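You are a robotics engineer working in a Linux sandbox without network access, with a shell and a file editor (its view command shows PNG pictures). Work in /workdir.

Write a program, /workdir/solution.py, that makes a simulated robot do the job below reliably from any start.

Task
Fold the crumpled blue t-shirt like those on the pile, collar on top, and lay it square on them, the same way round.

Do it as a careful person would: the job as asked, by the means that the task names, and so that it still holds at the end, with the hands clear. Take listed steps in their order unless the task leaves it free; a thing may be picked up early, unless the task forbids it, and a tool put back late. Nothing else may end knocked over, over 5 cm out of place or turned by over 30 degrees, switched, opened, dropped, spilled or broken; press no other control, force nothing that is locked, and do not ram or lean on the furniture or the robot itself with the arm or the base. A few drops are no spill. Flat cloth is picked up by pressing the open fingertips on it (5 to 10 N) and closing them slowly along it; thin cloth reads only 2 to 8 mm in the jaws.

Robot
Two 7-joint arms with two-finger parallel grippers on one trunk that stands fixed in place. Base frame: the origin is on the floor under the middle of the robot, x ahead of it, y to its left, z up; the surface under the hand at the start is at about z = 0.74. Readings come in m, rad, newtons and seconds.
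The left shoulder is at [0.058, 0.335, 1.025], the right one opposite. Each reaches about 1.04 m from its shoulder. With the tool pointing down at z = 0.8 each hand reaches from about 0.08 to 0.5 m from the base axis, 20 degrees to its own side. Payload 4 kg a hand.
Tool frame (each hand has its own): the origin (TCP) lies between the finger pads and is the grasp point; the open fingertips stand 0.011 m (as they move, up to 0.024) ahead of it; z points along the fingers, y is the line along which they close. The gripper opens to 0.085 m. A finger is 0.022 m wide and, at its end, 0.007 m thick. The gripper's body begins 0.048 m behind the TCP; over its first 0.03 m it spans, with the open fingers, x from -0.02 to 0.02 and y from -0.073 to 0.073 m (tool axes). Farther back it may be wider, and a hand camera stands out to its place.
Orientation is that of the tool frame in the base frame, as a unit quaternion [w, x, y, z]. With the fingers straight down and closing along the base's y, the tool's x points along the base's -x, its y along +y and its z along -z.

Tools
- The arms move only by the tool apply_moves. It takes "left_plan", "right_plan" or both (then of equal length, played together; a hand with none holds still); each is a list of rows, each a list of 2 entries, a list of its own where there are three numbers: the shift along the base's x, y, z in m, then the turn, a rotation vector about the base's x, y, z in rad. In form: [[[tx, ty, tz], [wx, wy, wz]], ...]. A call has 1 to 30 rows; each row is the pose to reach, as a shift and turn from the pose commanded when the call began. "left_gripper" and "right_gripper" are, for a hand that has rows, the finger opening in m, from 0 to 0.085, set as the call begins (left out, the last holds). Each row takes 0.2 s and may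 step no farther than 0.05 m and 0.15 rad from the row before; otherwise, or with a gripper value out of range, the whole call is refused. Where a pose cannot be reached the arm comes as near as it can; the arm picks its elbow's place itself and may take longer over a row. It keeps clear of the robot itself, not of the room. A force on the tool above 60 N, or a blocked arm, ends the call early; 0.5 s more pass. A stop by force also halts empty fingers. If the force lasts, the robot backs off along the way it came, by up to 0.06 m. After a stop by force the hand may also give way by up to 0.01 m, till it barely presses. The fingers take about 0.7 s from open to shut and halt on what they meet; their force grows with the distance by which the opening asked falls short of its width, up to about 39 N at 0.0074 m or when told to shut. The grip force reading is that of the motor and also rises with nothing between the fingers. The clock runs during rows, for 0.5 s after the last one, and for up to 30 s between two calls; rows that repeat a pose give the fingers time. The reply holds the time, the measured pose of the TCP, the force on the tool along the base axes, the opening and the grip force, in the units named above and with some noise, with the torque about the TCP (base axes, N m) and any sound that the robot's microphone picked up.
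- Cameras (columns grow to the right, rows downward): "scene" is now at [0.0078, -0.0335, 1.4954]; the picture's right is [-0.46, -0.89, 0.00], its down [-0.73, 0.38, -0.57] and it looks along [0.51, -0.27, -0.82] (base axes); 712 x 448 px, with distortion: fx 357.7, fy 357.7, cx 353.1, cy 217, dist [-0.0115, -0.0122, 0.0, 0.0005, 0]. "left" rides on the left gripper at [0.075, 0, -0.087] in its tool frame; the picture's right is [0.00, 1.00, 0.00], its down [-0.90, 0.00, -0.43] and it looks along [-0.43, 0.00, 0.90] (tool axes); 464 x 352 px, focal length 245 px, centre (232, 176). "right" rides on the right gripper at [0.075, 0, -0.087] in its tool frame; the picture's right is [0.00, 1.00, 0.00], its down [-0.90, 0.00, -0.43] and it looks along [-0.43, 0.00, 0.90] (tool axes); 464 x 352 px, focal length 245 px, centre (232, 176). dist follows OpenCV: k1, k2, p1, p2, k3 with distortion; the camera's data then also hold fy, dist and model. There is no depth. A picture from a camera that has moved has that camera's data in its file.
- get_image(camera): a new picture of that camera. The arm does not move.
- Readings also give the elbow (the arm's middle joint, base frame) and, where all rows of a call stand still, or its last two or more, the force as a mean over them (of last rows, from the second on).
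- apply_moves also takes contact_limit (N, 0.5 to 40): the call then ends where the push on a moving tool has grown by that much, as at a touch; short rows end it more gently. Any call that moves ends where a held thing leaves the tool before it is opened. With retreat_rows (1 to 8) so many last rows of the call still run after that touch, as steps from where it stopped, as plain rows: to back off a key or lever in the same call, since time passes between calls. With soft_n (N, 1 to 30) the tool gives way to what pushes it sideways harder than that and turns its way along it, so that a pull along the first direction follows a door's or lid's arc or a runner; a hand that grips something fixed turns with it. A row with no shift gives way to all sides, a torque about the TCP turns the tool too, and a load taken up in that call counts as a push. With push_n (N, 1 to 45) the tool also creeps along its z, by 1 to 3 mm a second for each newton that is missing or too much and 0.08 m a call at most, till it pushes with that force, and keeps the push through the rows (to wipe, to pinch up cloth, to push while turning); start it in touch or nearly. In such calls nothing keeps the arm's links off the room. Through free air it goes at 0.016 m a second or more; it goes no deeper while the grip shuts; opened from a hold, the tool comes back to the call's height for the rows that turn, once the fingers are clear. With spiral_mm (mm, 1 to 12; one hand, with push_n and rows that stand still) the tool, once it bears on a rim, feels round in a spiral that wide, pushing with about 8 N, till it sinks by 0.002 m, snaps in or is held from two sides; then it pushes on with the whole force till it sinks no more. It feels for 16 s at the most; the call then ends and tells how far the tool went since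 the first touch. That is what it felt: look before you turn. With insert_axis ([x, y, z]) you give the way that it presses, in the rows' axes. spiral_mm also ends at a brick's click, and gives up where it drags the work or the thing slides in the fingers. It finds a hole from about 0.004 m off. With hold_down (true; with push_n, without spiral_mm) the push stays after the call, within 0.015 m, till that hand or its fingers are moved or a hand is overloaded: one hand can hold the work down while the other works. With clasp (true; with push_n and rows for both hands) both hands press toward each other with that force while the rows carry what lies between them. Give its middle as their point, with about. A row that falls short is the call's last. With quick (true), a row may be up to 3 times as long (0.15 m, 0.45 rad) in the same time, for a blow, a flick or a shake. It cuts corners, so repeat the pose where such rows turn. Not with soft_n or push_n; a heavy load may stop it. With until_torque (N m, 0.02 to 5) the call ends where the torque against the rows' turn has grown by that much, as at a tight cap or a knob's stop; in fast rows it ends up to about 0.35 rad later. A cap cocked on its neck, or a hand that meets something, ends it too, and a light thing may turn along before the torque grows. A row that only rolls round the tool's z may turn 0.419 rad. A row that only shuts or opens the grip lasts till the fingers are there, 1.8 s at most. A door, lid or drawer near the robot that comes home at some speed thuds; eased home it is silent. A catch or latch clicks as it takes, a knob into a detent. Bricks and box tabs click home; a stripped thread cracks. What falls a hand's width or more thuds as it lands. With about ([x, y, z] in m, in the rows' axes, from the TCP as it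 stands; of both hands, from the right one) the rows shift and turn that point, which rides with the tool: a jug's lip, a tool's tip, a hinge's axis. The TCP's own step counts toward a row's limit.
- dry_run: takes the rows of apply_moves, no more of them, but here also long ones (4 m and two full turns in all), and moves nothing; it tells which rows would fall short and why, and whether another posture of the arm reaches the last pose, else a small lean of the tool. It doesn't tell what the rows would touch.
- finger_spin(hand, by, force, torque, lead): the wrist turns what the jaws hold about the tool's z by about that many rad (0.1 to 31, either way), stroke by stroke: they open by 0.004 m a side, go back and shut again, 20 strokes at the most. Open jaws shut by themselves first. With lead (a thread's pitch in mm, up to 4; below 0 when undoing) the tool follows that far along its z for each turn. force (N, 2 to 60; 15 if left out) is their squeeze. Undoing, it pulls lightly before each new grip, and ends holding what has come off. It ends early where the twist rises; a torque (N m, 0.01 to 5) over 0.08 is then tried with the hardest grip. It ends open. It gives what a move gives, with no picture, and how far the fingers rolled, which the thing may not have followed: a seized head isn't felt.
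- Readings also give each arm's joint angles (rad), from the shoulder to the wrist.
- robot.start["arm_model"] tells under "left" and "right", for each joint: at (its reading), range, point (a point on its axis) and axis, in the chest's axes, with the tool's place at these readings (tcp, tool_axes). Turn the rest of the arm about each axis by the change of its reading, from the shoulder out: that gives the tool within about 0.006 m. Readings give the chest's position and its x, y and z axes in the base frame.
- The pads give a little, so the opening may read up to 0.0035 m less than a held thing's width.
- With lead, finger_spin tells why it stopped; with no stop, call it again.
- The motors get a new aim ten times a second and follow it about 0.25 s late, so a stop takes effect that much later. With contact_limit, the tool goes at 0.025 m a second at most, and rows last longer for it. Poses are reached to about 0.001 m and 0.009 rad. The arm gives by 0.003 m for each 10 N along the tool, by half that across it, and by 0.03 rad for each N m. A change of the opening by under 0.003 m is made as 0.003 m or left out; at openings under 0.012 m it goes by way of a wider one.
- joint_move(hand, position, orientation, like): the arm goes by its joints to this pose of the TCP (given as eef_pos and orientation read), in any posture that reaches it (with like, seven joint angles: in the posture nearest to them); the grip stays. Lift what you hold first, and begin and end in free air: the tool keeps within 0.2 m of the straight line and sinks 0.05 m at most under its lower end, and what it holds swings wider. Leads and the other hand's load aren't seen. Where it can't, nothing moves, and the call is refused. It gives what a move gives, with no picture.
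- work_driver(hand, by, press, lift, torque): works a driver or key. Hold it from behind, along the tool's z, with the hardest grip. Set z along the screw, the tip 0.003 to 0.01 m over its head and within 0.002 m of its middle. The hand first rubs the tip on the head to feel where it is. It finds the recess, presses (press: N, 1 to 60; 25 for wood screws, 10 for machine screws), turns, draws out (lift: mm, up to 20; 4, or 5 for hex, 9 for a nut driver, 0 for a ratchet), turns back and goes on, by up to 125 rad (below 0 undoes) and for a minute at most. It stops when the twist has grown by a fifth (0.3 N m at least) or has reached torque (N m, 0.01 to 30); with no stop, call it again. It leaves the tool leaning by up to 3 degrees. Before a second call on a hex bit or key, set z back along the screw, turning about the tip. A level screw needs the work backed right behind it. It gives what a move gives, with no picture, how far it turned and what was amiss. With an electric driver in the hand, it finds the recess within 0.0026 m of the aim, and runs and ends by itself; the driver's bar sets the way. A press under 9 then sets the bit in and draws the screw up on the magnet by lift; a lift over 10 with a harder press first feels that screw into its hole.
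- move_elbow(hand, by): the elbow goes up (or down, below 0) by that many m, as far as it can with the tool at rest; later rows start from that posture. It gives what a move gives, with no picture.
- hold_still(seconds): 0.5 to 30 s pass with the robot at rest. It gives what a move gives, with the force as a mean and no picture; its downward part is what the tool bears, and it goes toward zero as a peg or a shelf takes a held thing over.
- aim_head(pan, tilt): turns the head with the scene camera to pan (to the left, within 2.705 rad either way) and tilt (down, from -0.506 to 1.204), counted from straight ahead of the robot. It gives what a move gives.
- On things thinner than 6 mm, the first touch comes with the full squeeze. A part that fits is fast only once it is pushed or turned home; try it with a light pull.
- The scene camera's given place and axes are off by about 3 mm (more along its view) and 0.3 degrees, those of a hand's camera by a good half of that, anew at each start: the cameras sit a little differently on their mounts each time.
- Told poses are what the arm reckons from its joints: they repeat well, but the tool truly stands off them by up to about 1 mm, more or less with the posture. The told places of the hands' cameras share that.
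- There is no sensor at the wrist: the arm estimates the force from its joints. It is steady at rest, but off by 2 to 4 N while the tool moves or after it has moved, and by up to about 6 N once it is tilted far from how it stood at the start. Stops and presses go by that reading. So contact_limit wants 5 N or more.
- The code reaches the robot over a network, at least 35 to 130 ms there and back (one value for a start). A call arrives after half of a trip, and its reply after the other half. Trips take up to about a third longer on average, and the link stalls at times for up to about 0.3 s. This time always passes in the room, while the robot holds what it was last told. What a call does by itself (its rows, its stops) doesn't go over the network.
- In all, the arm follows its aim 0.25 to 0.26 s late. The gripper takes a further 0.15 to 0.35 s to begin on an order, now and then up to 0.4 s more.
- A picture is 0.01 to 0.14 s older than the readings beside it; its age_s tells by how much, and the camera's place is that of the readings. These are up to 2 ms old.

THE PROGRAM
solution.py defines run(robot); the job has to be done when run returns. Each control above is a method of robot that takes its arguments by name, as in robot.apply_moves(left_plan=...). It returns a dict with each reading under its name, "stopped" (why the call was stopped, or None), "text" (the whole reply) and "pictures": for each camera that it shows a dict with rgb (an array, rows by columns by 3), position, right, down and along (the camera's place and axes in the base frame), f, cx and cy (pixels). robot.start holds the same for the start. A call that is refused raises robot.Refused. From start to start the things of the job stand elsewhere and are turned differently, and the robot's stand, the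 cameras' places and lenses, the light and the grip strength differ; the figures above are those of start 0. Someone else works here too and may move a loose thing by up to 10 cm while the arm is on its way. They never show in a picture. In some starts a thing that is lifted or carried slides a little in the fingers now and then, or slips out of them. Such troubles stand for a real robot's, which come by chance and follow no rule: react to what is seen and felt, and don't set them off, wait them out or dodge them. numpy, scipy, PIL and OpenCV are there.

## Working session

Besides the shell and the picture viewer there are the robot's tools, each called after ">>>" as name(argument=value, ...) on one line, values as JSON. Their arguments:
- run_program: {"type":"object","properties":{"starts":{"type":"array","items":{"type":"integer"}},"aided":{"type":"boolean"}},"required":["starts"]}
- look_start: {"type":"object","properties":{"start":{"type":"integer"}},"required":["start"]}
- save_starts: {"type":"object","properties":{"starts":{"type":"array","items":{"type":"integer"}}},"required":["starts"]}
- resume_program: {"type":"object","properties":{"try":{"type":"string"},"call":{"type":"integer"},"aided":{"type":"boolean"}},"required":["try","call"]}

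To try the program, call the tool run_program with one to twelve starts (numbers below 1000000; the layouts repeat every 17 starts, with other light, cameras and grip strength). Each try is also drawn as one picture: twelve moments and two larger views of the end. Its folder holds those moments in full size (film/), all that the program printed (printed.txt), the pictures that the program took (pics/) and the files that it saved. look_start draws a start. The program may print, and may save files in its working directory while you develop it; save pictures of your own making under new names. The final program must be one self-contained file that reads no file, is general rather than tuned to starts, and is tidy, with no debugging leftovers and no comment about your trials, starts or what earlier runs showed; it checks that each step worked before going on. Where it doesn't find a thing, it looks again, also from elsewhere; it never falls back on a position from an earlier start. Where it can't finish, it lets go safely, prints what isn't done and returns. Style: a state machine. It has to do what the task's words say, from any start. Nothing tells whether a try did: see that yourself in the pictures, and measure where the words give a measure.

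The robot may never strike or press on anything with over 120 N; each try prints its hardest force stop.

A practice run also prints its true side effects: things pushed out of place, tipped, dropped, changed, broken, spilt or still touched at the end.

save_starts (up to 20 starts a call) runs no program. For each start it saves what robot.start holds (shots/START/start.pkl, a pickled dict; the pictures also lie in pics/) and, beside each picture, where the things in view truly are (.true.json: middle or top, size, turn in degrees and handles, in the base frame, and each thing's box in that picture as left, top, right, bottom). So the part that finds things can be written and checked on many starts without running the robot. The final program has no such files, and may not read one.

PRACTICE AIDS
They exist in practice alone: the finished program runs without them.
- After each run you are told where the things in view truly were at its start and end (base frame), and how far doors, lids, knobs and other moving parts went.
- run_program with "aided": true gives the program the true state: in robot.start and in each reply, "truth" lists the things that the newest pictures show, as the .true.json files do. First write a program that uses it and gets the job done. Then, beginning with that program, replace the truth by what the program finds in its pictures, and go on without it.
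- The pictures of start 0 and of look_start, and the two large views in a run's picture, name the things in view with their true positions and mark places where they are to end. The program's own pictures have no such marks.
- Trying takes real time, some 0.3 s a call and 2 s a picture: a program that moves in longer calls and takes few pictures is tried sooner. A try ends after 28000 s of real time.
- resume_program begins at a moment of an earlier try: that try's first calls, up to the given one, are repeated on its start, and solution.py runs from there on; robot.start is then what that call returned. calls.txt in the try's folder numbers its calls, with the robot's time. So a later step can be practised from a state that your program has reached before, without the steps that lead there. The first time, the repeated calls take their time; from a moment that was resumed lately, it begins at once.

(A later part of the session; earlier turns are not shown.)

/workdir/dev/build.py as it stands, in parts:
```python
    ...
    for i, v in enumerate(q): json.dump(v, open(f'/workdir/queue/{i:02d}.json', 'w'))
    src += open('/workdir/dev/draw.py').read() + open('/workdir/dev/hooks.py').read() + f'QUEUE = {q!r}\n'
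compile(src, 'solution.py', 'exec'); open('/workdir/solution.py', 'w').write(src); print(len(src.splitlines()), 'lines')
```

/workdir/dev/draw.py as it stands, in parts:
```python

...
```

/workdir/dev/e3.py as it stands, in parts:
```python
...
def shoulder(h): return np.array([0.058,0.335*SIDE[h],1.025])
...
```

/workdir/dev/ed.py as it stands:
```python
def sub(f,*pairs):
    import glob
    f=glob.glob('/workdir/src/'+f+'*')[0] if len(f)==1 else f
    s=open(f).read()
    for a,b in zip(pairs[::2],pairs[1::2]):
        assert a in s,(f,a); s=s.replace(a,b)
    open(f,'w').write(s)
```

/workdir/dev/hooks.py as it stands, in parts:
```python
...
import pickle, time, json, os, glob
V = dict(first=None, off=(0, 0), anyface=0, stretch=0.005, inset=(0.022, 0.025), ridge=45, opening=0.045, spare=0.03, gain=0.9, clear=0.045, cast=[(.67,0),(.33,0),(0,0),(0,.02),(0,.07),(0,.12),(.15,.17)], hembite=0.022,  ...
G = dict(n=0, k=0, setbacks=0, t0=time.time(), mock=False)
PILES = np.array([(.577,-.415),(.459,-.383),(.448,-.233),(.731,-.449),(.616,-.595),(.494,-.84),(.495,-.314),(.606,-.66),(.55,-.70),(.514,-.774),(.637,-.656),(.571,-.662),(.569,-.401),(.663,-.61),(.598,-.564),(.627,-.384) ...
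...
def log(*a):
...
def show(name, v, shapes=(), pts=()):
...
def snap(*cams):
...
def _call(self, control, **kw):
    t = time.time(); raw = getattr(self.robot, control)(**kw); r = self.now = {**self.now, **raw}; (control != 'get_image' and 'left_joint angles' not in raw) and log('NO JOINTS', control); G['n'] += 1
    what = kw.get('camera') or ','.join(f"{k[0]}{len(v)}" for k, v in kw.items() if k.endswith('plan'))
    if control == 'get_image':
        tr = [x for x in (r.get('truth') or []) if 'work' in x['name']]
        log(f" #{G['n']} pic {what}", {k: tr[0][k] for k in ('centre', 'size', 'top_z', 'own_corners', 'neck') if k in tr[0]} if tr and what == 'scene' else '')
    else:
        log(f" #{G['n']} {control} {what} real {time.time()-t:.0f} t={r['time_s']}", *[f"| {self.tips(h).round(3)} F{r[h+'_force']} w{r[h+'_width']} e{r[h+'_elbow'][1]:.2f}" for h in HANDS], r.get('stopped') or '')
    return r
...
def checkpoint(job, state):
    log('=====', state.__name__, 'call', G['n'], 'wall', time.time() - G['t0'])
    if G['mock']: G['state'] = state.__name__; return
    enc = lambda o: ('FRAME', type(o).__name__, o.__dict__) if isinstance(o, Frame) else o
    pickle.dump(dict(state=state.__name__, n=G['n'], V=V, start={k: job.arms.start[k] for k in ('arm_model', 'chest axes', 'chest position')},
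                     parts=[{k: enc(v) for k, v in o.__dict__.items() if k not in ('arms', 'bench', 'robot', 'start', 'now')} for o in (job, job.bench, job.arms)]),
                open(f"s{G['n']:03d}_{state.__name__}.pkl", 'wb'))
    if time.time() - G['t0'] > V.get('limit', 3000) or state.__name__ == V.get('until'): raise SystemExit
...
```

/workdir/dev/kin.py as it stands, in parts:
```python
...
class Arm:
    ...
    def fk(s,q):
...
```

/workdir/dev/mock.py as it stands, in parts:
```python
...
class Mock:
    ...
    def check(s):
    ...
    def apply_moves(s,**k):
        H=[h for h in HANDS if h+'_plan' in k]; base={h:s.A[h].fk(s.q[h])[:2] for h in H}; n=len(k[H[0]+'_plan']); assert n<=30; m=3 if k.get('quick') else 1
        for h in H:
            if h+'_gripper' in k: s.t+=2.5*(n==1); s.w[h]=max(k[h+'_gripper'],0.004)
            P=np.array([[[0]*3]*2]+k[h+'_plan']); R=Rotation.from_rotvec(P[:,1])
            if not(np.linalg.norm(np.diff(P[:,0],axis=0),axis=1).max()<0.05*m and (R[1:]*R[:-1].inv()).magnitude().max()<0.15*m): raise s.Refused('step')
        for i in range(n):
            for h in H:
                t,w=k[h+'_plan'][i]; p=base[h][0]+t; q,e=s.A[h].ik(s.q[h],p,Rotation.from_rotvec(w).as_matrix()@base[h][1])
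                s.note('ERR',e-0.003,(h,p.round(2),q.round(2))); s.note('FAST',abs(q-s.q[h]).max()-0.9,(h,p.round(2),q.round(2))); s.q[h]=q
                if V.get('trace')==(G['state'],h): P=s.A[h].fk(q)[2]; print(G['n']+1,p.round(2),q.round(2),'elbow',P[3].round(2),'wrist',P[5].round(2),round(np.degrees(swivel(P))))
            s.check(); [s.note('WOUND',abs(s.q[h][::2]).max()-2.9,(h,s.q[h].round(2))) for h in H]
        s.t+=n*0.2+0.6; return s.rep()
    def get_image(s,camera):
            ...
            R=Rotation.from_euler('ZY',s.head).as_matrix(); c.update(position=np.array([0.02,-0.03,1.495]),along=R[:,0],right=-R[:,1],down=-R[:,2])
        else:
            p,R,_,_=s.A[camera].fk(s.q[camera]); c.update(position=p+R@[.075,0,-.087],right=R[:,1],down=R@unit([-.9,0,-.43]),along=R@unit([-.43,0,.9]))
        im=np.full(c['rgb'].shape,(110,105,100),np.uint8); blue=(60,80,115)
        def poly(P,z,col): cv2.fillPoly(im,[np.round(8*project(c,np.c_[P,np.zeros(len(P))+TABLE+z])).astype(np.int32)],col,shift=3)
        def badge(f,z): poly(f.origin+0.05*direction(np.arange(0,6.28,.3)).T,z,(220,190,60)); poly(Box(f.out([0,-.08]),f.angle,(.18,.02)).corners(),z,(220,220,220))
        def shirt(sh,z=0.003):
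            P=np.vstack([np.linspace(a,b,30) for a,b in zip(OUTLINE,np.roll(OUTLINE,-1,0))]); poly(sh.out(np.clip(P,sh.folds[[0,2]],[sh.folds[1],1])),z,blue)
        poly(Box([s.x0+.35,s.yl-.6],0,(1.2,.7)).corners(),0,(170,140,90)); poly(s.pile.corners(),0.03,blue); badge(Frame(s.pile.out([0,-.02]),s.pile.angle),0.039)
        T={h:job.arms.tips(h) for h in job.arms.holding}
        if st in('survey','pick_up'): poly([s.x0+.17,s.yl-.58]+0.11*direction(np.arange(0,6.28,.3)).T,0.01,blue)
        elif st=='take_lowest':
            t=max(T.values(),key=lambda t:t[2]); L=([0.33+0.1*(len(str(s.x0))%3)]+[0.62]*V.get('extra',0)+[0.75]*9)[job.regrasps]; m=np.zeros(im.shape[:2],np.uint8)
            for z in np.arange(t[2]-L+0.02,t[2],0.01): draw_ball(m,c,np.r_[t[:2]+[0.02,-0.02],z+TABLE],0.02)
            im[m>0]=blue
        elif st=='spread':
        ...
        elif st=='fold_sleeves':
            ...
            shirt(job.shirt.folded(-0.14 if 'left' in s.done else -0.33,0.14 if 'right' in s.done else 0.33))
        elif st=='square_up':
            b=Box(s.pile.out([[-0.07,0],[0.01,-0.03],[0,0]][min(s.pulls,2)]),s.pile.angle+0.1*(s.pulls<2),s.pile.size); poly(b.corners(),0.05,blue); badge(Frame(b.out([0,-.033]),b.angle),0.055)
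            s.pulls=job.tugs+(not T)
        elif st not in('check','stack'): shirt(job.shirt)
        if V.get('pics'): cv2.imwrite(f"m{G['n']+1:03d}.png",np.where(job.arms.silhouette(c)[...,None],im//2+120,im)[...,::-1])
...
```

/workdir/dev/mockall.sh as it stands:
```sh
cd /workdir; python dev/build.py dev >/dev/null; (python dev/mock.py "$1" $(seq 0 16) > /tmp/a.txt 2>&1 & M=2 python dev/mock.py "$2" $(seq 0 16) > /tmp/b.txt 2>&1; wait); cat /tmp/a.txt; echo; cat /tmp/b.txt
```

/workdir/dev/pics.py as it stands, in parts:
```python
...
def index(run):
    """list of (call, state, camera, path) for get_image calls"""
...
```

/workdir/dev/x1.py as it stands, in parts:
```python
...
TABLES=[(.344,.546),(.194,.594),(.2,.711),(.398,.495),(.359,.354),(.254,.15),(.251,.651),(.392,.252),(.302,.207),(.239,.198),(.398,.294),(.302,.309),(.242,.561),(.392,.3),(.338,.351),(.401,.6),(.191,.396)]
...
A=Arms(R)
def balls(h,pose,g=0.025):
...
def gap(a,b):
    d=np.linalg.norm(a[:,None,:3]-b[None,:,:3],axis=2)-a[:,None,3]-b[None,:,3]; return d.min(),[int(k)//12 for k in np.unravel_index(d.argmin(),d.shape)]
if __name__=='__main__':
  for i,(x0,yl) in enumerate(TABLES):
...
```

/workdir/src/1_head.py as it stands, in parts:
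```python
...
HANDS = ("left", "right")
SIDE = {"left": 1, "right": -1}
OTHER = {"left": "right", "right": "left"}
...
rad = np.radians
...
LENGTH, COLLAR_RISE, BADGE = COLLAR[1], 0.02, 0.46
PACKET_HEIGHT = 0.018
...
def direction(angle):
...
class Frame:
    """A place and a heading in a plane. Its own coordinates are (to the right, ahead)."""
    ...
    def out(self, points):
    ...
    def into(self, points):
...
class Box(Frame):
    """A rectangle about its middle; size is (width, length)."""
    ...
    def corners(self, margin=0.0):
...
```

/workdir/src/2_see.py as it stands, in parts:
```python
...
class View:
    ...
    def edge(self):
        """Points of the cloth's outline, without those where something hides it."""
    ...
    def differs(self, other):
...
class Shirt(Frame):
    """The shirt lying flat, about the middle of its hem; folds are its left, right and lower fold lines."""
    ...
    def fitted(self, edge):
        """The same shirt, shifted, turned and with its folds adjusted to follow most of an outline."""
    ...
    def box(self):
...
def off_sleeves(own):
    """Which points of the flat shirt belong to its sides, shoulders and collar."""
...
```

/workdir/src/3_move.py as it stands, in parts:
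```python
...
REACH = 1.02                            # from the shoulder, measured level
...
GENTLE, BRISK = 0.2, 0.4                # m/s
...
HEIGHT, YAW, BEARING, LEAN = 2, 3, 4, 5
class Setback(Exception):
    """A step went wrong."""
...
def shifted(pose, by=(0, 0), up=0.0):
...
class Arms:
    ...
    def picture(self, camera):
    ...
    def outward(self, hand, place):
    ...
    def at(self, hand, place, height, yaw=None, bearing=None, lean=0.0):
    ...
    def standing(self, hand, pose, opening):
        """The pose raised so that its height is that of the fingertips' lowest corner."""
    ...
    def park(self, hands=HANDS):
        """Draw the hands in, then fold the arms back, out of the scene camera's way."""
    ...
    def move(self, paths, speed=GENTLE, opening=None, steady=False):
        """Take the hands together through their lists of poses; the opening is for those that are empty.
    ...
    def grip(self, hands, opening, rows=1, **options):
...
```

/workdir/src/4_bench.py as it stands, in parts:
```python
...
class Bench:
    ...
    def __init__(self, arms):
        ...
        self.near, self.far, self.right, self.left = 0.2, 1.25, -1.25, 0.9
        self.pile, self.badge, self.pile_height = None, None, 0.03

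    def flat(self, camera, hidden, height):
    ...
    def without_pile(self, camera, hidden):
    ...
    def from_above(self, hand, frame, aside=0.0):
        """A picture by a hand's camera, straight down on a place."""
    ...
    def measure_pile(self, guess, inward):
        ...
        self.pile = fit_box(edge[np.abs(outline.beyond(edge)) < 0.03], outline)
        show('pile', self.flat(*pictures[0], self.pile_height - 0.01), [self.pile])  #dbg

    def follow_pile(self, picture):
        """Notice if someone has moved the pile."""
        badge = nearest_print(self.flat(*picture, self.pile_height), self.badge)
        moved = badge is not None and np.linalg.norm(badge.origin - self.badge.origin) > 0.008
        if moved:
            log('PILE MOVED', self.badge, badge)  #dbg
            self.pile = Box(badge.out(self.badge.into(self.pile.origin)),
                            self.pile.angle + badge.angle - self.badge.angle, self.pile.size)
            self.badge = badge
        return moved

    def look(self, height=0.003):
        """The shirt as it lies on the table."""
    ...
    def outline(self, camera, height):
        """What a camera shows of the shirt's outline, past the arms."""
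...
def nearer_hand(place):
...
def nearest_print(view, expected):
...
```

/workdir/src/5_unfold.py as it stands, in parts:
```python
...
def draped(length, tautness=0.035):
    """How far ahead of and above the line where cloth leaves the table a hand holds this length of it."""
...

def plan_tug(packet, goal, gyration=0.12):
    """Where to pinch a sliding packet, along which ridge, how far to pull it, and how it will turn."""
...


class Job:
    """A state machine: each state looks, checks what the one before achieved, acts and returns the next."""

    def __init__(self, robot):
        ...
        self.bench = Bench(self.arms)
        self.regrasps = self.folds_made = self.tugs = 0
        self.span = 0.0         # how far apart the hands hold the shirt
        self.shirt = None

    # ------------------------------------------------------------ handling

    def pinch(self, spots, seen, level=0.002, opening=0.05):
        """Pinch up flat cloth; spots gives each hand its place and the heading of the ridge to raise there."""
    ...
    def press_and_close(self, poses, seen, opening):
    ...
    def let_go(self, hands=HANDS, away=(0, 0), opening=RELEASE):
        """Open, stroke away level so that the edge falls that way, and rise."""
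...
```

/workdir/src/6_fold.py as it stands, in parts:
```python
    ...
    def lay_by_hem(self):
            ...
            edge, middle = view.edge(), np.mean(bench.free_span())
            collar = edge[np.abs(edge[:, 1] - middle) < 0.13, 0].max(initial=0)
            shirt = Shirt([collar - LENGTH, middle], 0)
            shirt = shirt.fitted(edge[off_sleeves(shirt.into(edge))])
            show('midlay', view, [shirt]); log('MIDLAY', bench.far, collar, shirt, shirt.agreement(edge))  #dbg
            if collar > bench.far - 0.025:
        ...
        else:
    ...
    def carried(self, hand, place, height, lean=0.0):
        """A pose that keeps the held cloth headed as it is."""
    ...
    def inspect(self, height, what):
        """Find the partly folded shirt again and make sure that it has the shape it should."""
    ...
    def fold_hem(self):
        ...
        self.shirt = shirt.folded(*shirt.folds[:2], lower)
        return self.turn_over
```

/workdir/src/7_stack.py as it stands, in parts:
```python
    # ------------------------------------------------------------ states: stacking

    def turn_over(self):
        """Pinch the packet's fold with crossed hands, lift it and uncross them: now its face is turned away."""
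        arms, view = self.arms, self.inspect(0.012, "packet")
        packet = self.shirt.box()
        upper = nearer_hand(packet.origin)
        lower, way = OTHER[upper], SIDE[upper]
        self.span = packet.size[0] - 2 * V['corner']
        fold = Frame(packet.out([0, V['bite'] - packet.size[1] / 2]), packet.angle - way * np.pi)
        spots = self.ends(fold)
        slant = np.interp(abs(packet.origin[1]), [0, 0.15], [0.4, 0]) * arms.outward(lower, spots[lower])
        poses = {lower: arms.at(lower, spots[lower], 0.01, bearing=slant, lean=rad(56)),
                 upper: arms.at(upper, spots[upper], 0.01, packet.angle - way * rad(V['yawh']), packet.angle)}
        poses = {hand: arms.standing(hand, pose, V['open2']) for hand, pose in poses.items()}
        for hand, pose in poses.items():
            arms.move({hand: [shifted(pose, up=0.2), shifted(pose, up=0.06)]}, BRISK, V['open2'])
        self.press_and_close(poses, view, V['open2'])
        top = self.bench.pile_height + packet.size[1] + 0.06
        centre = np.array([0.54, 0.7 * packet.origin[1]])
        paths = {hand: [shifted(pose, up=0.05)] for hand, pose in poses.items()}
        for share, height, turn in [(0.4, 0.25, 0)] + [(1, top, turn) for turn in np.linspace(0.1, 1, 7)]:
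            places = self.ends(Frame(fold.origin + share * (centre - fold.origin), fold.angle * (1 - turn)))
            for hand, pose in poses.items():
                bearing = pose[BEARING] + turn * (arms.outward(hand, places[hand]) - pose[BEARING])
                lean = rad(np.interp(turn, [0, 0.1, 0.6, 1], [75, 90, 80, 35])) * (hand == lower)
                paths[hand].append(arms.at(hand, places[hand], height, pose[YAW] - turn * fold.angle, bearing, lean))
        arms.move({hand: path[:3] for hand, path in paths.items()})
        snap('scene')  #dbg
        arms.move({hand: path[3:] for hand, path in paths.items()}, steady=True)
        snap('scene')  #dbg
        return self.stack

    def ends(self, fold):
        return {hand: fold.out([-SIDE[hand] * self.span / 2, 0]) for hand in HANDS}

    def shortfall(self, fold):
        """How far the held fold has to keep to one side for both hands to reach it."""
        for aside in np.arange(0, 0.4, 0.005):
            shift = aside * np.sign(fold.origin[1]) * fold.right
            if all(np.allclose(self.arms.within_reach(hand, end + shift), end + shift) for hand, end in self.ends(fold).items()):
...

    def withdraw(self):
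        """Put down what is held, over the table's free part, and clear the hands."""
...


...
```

```bash
cd /workdir && python dev/build.py dev && cat > dev/x2.py <<'E'
exec(open('/workdir/dev/x1.py').read().replace("__name__=='__main__'","0"))
def evaluate(P,verbose=False):
    s0,s1,cx,cy,l1,l2,t0=P; worst=[]
    for i in (range(17) if verbose else (2,5,15,14,16,7,1)):
        x0,yl=TABLES[i]; c=(PILES[i][1]+.15+yl)/2; x=x0+.345
        up=nearer_hand([x,c]); low=OTHER[up]; way=SIDE[up]; f=Frame([x,c],-way*np.pi); centre=np.array([cx,cy*c]); w=(9,)
        for t in np.r_[np.linspace(0,1,6),np.linspace(1.1,1.8,8)]:
            rise=min(t,1); turn=t0*rise**3+(1-t0)*max(t-1,0); F=Frame(f.origin+rise**2*(centre-f.origin),f.angle*(1-turn)); h=0.02+0.42*rise
            pl={k:F.out([-SIDE[k]*0.1,0]) for k in HANDS}
            a=balls(low,A.at(low,pl[low],h,s0*A.outward(low,f.origin)+way*np.pi*turn,np.interp(t,[0,1,2],[s0,s1,1])*A.outward(low,pl[low]),rad(np.interp(t,[0,1,1.5,2],[55,l1,l2,40]))),0.01)
            b=balls(up,A.at(up,pl[up],h,-way*rad(160)+way*np.pi*turn,np.interp(t,[0,1,2],[0,0,1])*A.outward(up,pl[up]),0),0.01)
            g=gap(a,b); head=min((np.linalg.norm(k[:,:3]-[0,0,1.48],axis=1)-k[:,3]).min() for k in(a,b))-0.11
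            w=min(w,(round(g[0],3),round(t,1),*g[1]),(round(head,3),round(t,1),-1))
        worst.append(w[0])
        if verbose: print(i,*w)
    return min(worst)+0.2*np.mean(worst)
rng=np.random.default_rng(0); P=np.array([.4,.7,.62,.6,95,85,.1]); best=evaluate(P); print(best)
for k in range(150):
    Q=np.clip(P+rng.normal(size=7)*[.1,.12,.025,.12,5,6,.04]*(rng.random(7)<.5),[0,0,.45,.3,60,50,0],[1,1.2,.72,1,115,115,.2]); e=evaluate(Q)
    if e>best: P,best=Q,e
print(P.round(2),best); evaluate(P,True)
E
time python dev/x2.py
```

```text
1417 lines
0.038400000000000004
[ 0.66  0.56  0.62  0.3  88.16 88.72  0.13] 0.04668571428571428
0 0.073 0.0 2 3
1 0.054 0.0 2 3
2 0.044 0.0 2 3
3 0.05 0.0 1 1
4 0.034 0.0 1 1
5 0.053 0.0 2 3
6 0.055 0.0 2 3
7 0.067 0.0 1 1
8 0.066 0.0 2 3
9 0.056 0.0 2 3
10 0.054 0.0 1 1
11 0.073 0.0 2 3
12 0.062 0.0 2 3
13 0.038 0.0 1 1
14 0.036 0.0 1 1
15 0.068 0.0 2 3
16 0.052 0.0 1 1
real	0m17.317s
user	0m17.346s
sys	0m0.095s
```

```bash
cd /workdir && python - <<'E'
s=open('src/7_stack.py').read()
tail=s[s.index('    def withdraw'):]
body='''    # ------------------------------------------------------------ states: stacking

    def fetch_pile(self):
        """Where the left hand cannot reach across the pile, slide the pile nearer for a while."""
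        arms, pile = self.arms, self.bench.pile
        x, y = pile.out([0.035 - pile.size[0] / 2, pile.size[1] / 2 + 0.04]) - arms.shoulder["left"][:2]
        if np.hypot(x, y) > REACH:
            room = self.shirt.box().corners()[:, 1].min() - pile.corners()[:, 1].max() - 0.02
            self.slide_pile(pile.origin + [0, min(-y - np.sqrt((REACH - 0.01) ** 2 - x ** 2), room)])
        return self.turn_over

    def slide_pile(self, goal):
        """Push the pile sideways with the open fingers."""
        arms, bench = self.arms, self.bench
        for _ in range(4):
            pile = bench.pile
            way = goal - pile.origin
            if abs(way[1]) < 0.015:
                return
            outward = np.sign(way[1]) * pile.right
            touch = arms.at("right", pile.origin + (pile.size[0] / 2 + 0.018) * outward, 0.005,
                            pile.angle + np.pi / 2, pile.angle - np.pi / 2, rad(22))
            arms.move({"right": [shifted(touch, 0.016 * outward, 0.12)]}, BRISK, 0.075)
            arms.move({"right": [shifted(touch, 0.016 * outward), touch, shifted(touch, way)]}, 0.1)
            snap('scene')  #dbg
            arms.move({"right": [shifted(touch, way + 0.02 * outward, up) for up in (0.005, 0.15)]})
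            arms.park()
            bench.move_pile(Frame(bench.badge.origin + way, bench.badge.angle))
            bench.follow_pile(bench.picture())
        raise Setback("the pile does not slide")

    def ends(self, fold):
        return {hand: fold.out([-SIDE[hand] * self.span / 2, 0]) for hand in HANDS}

    def turn_over(self):
        """Pinch the packet's fold with crossed hands, lift it and uncross them: now its face is turned away."""
        arms, view = self.arms, self.inspect(0.012, "packet")
        packet = self.shirt.box()
        upper = nearer_hand(packet.origin - [0, 0.03])
        lower, way = OTHER[upper], SIDE[upper]
        self.span, self.offset, self.lays = packet.size[0] - 2 * V['corner'], np.zeros(2), 0
        fold = Frame(packet.out([0, V['bite'] - packet.size[1] / 2]), packet.angle - way * np.pi)
        spots = self.ends(fold)
        poses = {lower: arms.at(lower, spots[lower], 0.01, bearing=0.5 * arms.outward(lower, fold.origin), lean=rad(55)),
                 upper: arms.at(upper, spots[upper], 0.01, packet.angle - way * rad(V['yawh']), packet.angle)}
        poses = {hand: arms.standing(hand, pose, V['open2']) for hand, pose in poses.items()}
        if V['scoop']: pose = poses[lower] = arms.standing(lower, np.r_[spots[lower] + 0.02 * packet.ahead, 0.0, poses[lower][BEARING] - way * np.pi / 2, poses[lower][BEARING:]], 0.05); back = -0.06 * direction(pose[BEARING]); arms.move({lower: [shifted(pose, back, 0.2), shifted(pose, back, 0.04)]}, BRISK, 0.05); arms.move({lower: [shifted(pose, back), pose]}, 0.1); snap(lower); arms.grip([lower], 0); snap(lower); del poses[lower]  #dbg
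        for hand, pose in poses.items():
            arms.move({hand: [shifted(pose, up=0.2), shifted(pose, up=0.05)]}, BRISK, V['open2'])
        self.press_and_close(poses, view, V['open2'])
        poses = dict(arms.pose)  #dbg
        top = self.bench.pile_height + packet.size[1] + 0.05
        centre = np.array([0.62, 0.3 * packet.origin[1]])
        paths = {hand: [shifted(pose, up=0.05)] for hand, pose in poses.items()}
        for share, height, turn in [(0.35, 0.25, 0.02)] + [(1, top, turn) for turn in np.linspace(0.13, 1, 7)]:
            places = self.ends(Frame(fold.origin + share * (centre - fold.origin), fold.angle * (1 - turn)))
            for hand, pose in poses.items():
                bearing = pose[BEARING] + turn * (arms.outward(hand, places[hand]) - pose[BEARING])
                lean = rad(np.interp(turn, [0.02, 0.13, 0.6, 1], [75, 88, 88, 40])) * (hand == lower)
                paths[hand].append(arms.at(hand, places[hand], height, pose[YAW] - turn * fold.angle, bearing, lean))
        arms.move({hand: path[:3] for hand, path in paths.items()})
        snap('scene')  #dbg
        arms.move({hand: path[3:] for hand, path in paths.items()}, steady=True)
        snap('scene')  #dbg
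        return self.stack

    def stack(self):
        """Lay the hanging packet on the pile, collar first and toward the robot."""
        arms, pile, level = self.arms, self.bench.pile, self.bench.pile_height
        length = self.shirt.box().size[1]
        hanging, last = length - V['bite'], V['bite'] + (COLLAR_RISE - length) / 2
        first = pile.size[1] / 2 + V['over']

        def both(way):
            return {hand: [self.carried(hand, pile.out([-SIDE[hand] * self.span / 2, ahead]) - self.offset,
                                        level + height, rad(V['lean'])) for ahead, height in way] for hand in HANDS}

        arms.move(both([(first, hanging + 0.05)]), steady=True)
        snap('scene')  #dbg
        way = [(first, hanging - V['dip'])]
        for rest in np.linspace(hanging - 0.09, 0, 5):
            ahead, up = draped(rest, V['taut'])
            way.append((last + rest - ahead, 0.015 + up))
        arms.move(both(way), steady=True)
        self.let_go(HANDS, -V['stroke'] * pile.ahead, 0.055)
        arms.park()
        self.lays += 1
        return self.check_stack

    def find_packet(self):
        """The packet's rectangle, from its print and the folds that were measured before it was turned over."""
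        view = self.bench.flat(*self.bench.picture(), self.bench.pile_height + PACKET_HEIGHT)
        badge = nearest_print(view, self.bench.badge)
        if badge is None:
            raise Setback("the packet does not lie face up on the pile")
        u, v = self.shirt.into(self.shirt.box().origin)
        packet = Box(badge.out([-u, v - BADGE]), badge.angle, self.shirt.box().size)
        show('stacked', view, [packet, self.bench.pile])  #dbg
        return badge, packet

    def check_stack(self):
        """Lift the packet again unless it lies square."""
        arms, bench, pile = self.arms, self.bench, self.bench.pile
        bench.from_above('right', pile); arms.park()  #dbg
        goal = Box(pile.out([0, COLLAR_RISE / 2]), pile.angle, self.shirt.box().size)
        badge, packet = self.find_packet()
        error = np.abs(pile.into(goal.corners()) - pile.into(packet.corners())).max()
        log('SQUARE', packet, goal, error)  #dbg
        if error < 0.014 or self.lays >= V['lays']:
            bench.badge, bench.pile_height = badge, bench.pile_height + PACKET_HEIGHT
            return self.return_pile
        self.offset += 0.7 * (packet.origin - goal.origin)
        spots = self.ends(Frame(packet.out([0, V['bite'] - packet.size[1] / 2]), packet.angle))
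        self.pinch({hand: (spot, packet.angle) for hand, spot in spots.items()}, None, bench.pile_height + 0.012, V['open2'])
        arms.move({hand: [self.carried(hand, spot + ahead * packet.ahead, bench.pile_height + up)
                          for ahead, up in ((0.01, 0.06), (0.14, 0.27), (0.3, 0.4))] for hand, spot in spots.items()})
        return self.stack

    def return_pile(self):
        self.slide_pile(self.bench.home)
        return None

'''
open('src/7_stack.py','w').write(body+tail)
import sys,re; sys.path.insert(0,'dev')
from ed import sub
s=open('src/5_unfold.py').read(); s=s[:s.index('def plan_tug')]+s[s.index('class Job:'):]; open('src/5_unfold.py','w').write(s)
sub('5','self.tugs = 0','self.lays = 0','        self.shirt = None\n','        self.shirt = None\n        self.offset = np.zeros(2)       # by how much the packet lands off its aim\n')
sub('6','return self.turn_over','return self.fetch_pile','''            collar = edge[np.abs(edge[:, 1] - middle) < 0.13, 0].max(initial=0)
            shirt = Shirt([collar - LENGTH, middle], 0)
            shirt = shirt.fitted(edge[off_sleeves(shirt.into(edge))])
''','''            shirt = Shirt([edge[:, 0].max(initial=0) - LENGTH, middle], 0)
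            shirt = shirt.fitted(edge[off_sleeves(shirt.into(edge))])
            collar = shirt.out([0, LENGTH])[0]
''',"bench.far, collar, shirt,","bench.far, edge[:, 0].max(), collar, shirt,")
sub('4','''        moved = badge is not None and np.linalg.norm(badge.origin - self.badge.origin) > 0.008
        if moved:
            log('PILE MOVED', self.badge, badge)  #dbg
            self.pile = Box(badge.out(self.badge.into(self.pile.origin)),
                            self.pile.angle + badge.angle - self.badge.angle, self.pile.size)
            self.badge = badge
        return moved
''','''        if badge and (np.linalg.norm(badge.origin - self.badge.origin) > 0.005 or abs(badge.angle - self.badge.angle) > rad(1.5)):
            log('PILE MOVED', self.badge, badge)  #dbg
            self.move_pile(badge)

    def move_pile(self, badge):
        self.pile = Box(badge.out(self.badge.into(self.pile.origin)),
                        self.pile.angle + badge.angle - self.badge.angle, self.pile.size)
        self.badge = badge
''','''"""Notice if someone has moved the pile."""''','''"""Notice if the pile has moved."""''','''        self.pile, self.badge, self.pile_height = None, None, 0.03
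''','''        self.pile, self.badge, self.home, self.pile_height = None, None, None, 0.03
''','''        show('pile',''','''        self.home = self.pile.origin
        show('pile',''')
sub('/workdir/dev/hooks.py','over=0.02, slant=0,','over=0.035, dip=0.02, scoop=0,','tugs=3','lays=1',
"""for k in ('centre', 'size', 'top_z', 'own_corners', 'neck') if k in tr[0]} if tr and what == 'scene' else '')""",
"""for k in ('centre', 'size', 'top_z', 'corners', 'own_corners', 'neck') if k in tr[0]} if tr and what == 'scene' else '', str([(x['centre'], x['yaw']) for x in r.get('truth') or [] if 'folded' in x['name']]) if G.get('state') in ('fetch_pile', 'check_stack', 'return_pile') else '')""",
"if G['mock']: G['state'] = state.__name__; return","G['state'] = state.__name__\n    if G['mock']: return")
s=open('dev/mock.py').read()
a=s.index("        elif st=='square_up':"); b=s.index("        elif st not in(")
s=s[:a]+s[b:]
s=s.replace("('check','stack')","('check_stack','return_pile','stack')").replace("            s.check(); [","""            if G['state'] in('fetch_pile','return_pile'):
                p=s.A['right'].fk(s.q['right'])[0]; u=s.pile.into(p[:2])[0]
                if p[2]<0.775 and abs(u)<0.15: s.pile.origin[1]+=np.sign(u)*(0.15-abs(u))
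            s.check(); [""").replace("s.pile.angle),0.039)","s.pile.angle),0.039+0.018*(st in('check_stack','return_pile')))").replace('out([0,-.02])','out([0,-.031])')
open('dev/mock.py','w').write(s)
open('dev/mock17.sh','w').write('cd /workdir; python dev/build.py dev >/dev/null; (python dev/mock.py "$1" $(seq 0 8) > /tmp/a.txt 2>&1 & M=2 python dev/mock.py "$1" $(seq 9 16) > /tmp/b.txt 2>&1; wait); cat /tmp/a.txt /tmp/b.txt | cut -c1-200\n')
E
bash dev/mock17.sh "dict()"
```

```text
START 0 time 269 last return_pile
     turn_over LOW 0.009 115 right
     turn_over WOUND 0.009 119 ('right', array([ 0.71,  0.23,  0.36,  1.33, -0.15,  0.9 ,  2.91]))
     stack WOUND 0.154 123 ('right', array([-0.44,  0.49,  0.16,  2.09, -0.19,  0.46,  3.05]))
START 1 time 266 last return_pile
     lay_by_sleeves BACK 0.015 44 left
     fold_hem BACK 0.008 106 left
     turn_over LOW 0.009 114 right
     turn_over FAST 0.164 118 ('right', array([0.51, 0.03, 1.2 ]), array([ 0.63,  0.01, -0.14,  1.94,  1.19,  0.2 ,  0.34]))
     stack WOUND 0.154 122 ('right', array([-0.35,  0.39,  0.26,  2.38, -0.17,  0.52,  3.05]))
START 2 time 269 last return_pile
     fold_hem BACK 0.009 109 left
     turn_over LOW 0.009 117 right
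     turn_over FAST 0.775 121 ('right', array([0.52, 0.03, 1.2 ]), array([0.76, 0.03, 0.06, 1.86, 0.46, 0.2 , 1.44]))
turn_over: the shirt is not in sight
turn_over: the shirt is not in sight
turn_over: the shirt is not in sight
START 3 time 612 last turn_over
     fold_sleeves LOW 0.013 95 right
     fold_hem LOW 0.02 191 right
     turn_over ARMS<3cm 0.087 123 [3, 2]
turn_over: the shirt is not in sight
turn_over: the shirt is not in sight
turn_over: the shirt is not in sight
START 4 time 609 last turn_over pick_ul fold_hr fold_hr
     turn_over ARMS<3cm 0.08 202 [2, 3]
return_pile: the pile does not slide
return_pile: the pile does not slide
fetch_pile: the pile does not slide
START 5 time 824 last fetch_pile surveyr pick_ul fold_hl pick_ul pick_ul
     fetch_pile WALL<5cm 0.007 116 [ 0.46 -1.01  0.76  0.02]
     turn_over LOW 0.009 124 left
     turn_over FAST 0.49 128 ('left', array([ 0.51, -0.03,  1.2 ]), array([0.86, 0.02, 0.12, 1.91, 0.88, 0.18, 0.89]))
START 6 time 267 last return_pile
     turn_over LOW 0.009 115 right
     turn_over FAST 0.441 119 ('right', array([0.51, 0.02, 1.2 ]), array([0.8 , 0.01, 0.06, 1.92, 0.92, 0.18, 0.84]))
     stack WOUND 0.154 123 ('right', array([-0.24,  0.38,  0.2 ,  2.34, -0.17,  0.44,  3.05]))
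turn_over: the shirt is not in sight
turn_over: the shirt is not in sight
pick_up: the shirt is not in sight
START 7 time 450 last pick_up pick_ul pick_ul
     fold_sleeves LOW 0.016 96 left
     fold_hem LOW 0.015 108 left
     turn_over ARMS<3cm 0.088 123 [2, 3]
return_pile: the pile does not slide
return_pile: the pile does not slide
fetch_pile: the pile does not slide
START 8 time 809 last fetch_pile pick_ul pick_ul pick_ul
     turn_over LOW 0.009 121 left
     turn_over FAST 0.144 125 ('left', array([ 0.51, -0.02,  1.2 ]), array([ 0.82, -0.01,  0.05,  1.94,  1.1 ,  0.23,  0.44]))
return_pile: the pile does not slide
fetch_pile: the pile does not slide
return_pile: the pile does not slide
START 9 time 800 last return_pile pick_ul pick_ul pick_ul
     turn_over LOW 0.009 121 left
     turn_over FAST 0.275 125 ('left', array([ 0.51, -0.03,  1.2 ]), array([ 0.73,  0.01, -0.03,  1.92,  1.02,  0.21,  0.55]))
turn_over: the shirt is not in sight
turn_over: the shirt is not in sight
pick_up: the shirt is not in sight
START 10 time 450 last pick_up pick_ul pick_ul
     fold_sleeves LOW 0.014 82 left
     fold_hem LOW 0.01 108 left
     turn_over ARMS<3cm 0.089 207 [2, 2]
return_pile: the pile does not slide
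return_pile: the pile does not slide
fetch_pile: the pile does not slide
START 11 time 807 last fetch_pile pick_ul pick_ul pick_ul
     turn_over LOW 0.009 121 left
     turn_over FAST 0.079 242 ('left', array([0.51, 0.01, 1.22]), array([ 0.72, -0.05, -0.02,  1.91,  0.84,  0.29,  0.66]))
     turn_over WOUND 0.02 242 ('left', array([ 0.73,  0.21,  0.41,  1.29, -0.17,  0.96,  2.92]))
     stack WOUND 0.014 243 ('left', array([ 0.73,  0.23,  0.41,  1.28, -0.17,  0.97,  2.91]))
START 12 time 269 last return_pile
     turn_over LOW 0.009 115 right
     turn_over FAST 0.036 119 ('right', array([0.51, 0.02, 1.2 ]), array([ 0.68, -0.  , -0.1 ,  1.96,  1.27,  0.23,  0.23]))
     stack WOUND 0.154 123 ('right', array([-0.4 ,  0.49,  0.18,  2.1 , -0.19,  0.49,  3.05]))
turn_over: the shirt is not in sight
turn_over: the shirt is not in sight
pick_up: the shirt is not in sight
START 13 time 447 last pick_up pick_ul
     fold_hem LOW 0.008 108 left
     turn_over ARMS<3cm 0.094 206 [2, 2]
turn_over: the shirt is not in sight
turn_over: the shirt is not in sight
turn_over: the shirt is not in sight
START 14 time 605 last turn_over pick_ul pick_ul pick_ul
     turn_over ARMS<3cm 0.093 202 [2, 2]
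turn_over: the shirt is not in sight
turn_over: the shirt is not in sight
turn_over: the shirt is not in sight
START 15 time 598 last turn_over
     fold_sleeves LOW 0.021 93 right
     fold_hem LOW 0.024 105 right
     turn_over ARMS<3cm 0.075 273 [3, 2]
return_pile: the pile does not slide
return_pile: the pile does not slide
return_pile: the pile does not slide
START 16 time 839 last return_pile
     lay_by_sleeves BACK 0.023 188 right
     turn_over LOW 0.009 120 left
     turn_over FAST 0.182 346 ('left', array([0.5 , 0.03, 1.23]), array([ 0.29, -0.1 , -0.4 ,  1.95,  0.96,  0.23,  0.43]))
     turn_over WOUND 0.01 346 ('left', array([ 0.7 ,  0.19,  0.43,  1.27, -0.15,  1.01,  2.91]))
     stack HEAD 0.011 351 left
```

```bash
cd /workdir && python - <<'E'
import sys; sys.path.insert(0,'dev')
from ed import sub
sub('4','''    def outline(self, camera, height):
        """What a camera shows of the shirt's outline, past the arms."""
        return self.flat(*self.without_pile(*self.picture(camera)), height).edge()
''','''    def glance(self, camera="scene", height=0.003):
        """What a camera shows of the shirt past the arms."""
        return self.flat(*self.without_pile(*self.picture(camera)), height)
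''')
sub('5','seen.differs(self.bench.look())','seen.differs(self.bench.glance())')
sub('6','self.bench.outline(name, 0.008)','self.bench.glance(name, 0.008).edge()')
sub('7','[75, 88, 88, 40]','[72, 82, 78, 40]','[0.62, 0.3 *','[0.65, 0.3 *')
E
python dev/build.py dev; python dev/mock.py "dict(setbacks=0)" 11; grep -A14 "== return_pile" /tmp/mock/log.txt | cut -c1-170;  python dev/mock.py "dict(film=['turn_over'],setbacks=0)" 14
```

```text
1415 lines
return_pile: the pile does not slide
START 11 time 331 last return_pile pick_ul
     turn_over LOW 0.009 121 left
     turn_over FAST 0.184 125 ('left', array([0.54, 0.01, 1.2 ]), array([0.69, 0.01, 0.01, 1.94, 1.25, 0.18, 0.4 ]))
===== return_pile call 137.0 wall 7.4358
 #138 apply_moves r11 real 0 t=285.6 | [0.558 0.329 0.62 ] F[0.0, 0.0, 0.0] w0.055 e0.34 | [ 0.573 -0.303  0.125] F[0.0, 0.0, 0.0] w0.075 e-0.33 
 #139 apply_moves r17 real 0 t=289.6 | [0.558 0.329 0.62 ] F[0.0, 0.0, 0.0] w0.055 e0.34 | [ 0.573 -0.504  0.005] F[0.0, 0.0, 0.0] w0.075 e-0.43 
 #140 apply_moves r5 real 0 t=291.2 | [0.558 0.329 0.62 ] F[0.0, 0.0, 0.0] w0.055 e0.34 | [ 0.573 -0.484  0.155] F[0.0, 0.0, 0.0] w0.075 e-0.42 
 #141 joint_move  real 0 t=294.8 | [0.558 0.329 0.62 ] F[0.0, 0.0, 0.0] w0.055 e0.34 | [ 0.558 -0.329  0.62 ] F[0.0, 0.0, 0.0] w0.075 e-0.34 
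 #142 pic scene  []
PILE MOVED <[ 0.54  -0.663] 0.0 []> <[ 0.54  -0.647] -0.1 []>
 #143 apply_moves r11 real 0 t=297.6 | [0.558 0.329 0.62 ] F[0.0, 0.0, 0.0] w0.055 e0.34 | [ 0.572 -0.473  0.125] F[0.0, 0.0, 0.0] w0.075 e-0.39 
 #144 apply_moves r8 real 0 t=299.8 | [0.558 0.329 0.62 ] F[0.0, 0.0, 0.0] w0.055 e0.34 | [ 0.573 -0.504  0.005] F[0.0, 0.0, 0.0] w0.075 e-0.40 
 #145 apply_moves r5 real 0 t=301.4 | [0.558 0.329 0.62 ] F[0.0, 0.0, 0.0] w0.055 e0.34 | [ 0.573 -0.484  0.155] F[0.0, 0.0, 0.0] w0.075 e-0.39 
 #146 joint_move  real 0 t=305.0 | [0.558 0.329 0.62 ] F[0.0, 0.0, 0.0] w0.055 e0.34 | [ 0.558 -0.329  0.62 ] F[0.0, 0.0, 0.0] w0.075 e-0.34 
 #147 pic scene  []
PILE MOVED <[ 0.54  -0.663] -0.1 []> <[ 0.54  -0.647] -0.1 []>
 #148 apply_moves r11 real 0 t=307.8 | [0.558 0.329 0.62 ] F[0.0, 0.0, 0.0] w0.055 e0.34 | [ 0.572 -0.473  0.125] F[0.0, 0.0, 0.0] w0.075 e-0.39 
 #149 apply_moves r8 real 0 t=310.0 | [0.558 0.329 0.62 ] F[0.0, 0.0, 0.0] w0.055 e0.34 | [ 0.573 -0.504  0.005] F[0.0, 0.0, 0.0] w0.075 e-0.40 
START 14 time 292 last return_pile pick_ul
     turn_over LOW 0.009 121 left
     turn_over FAST 0.094 125 ('left', array([0.54, 0.03, 1.2 ]), array([ 0.69, -0.  ,  0.03,  1.87,  0.68,  0.29,  0.88]))
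```

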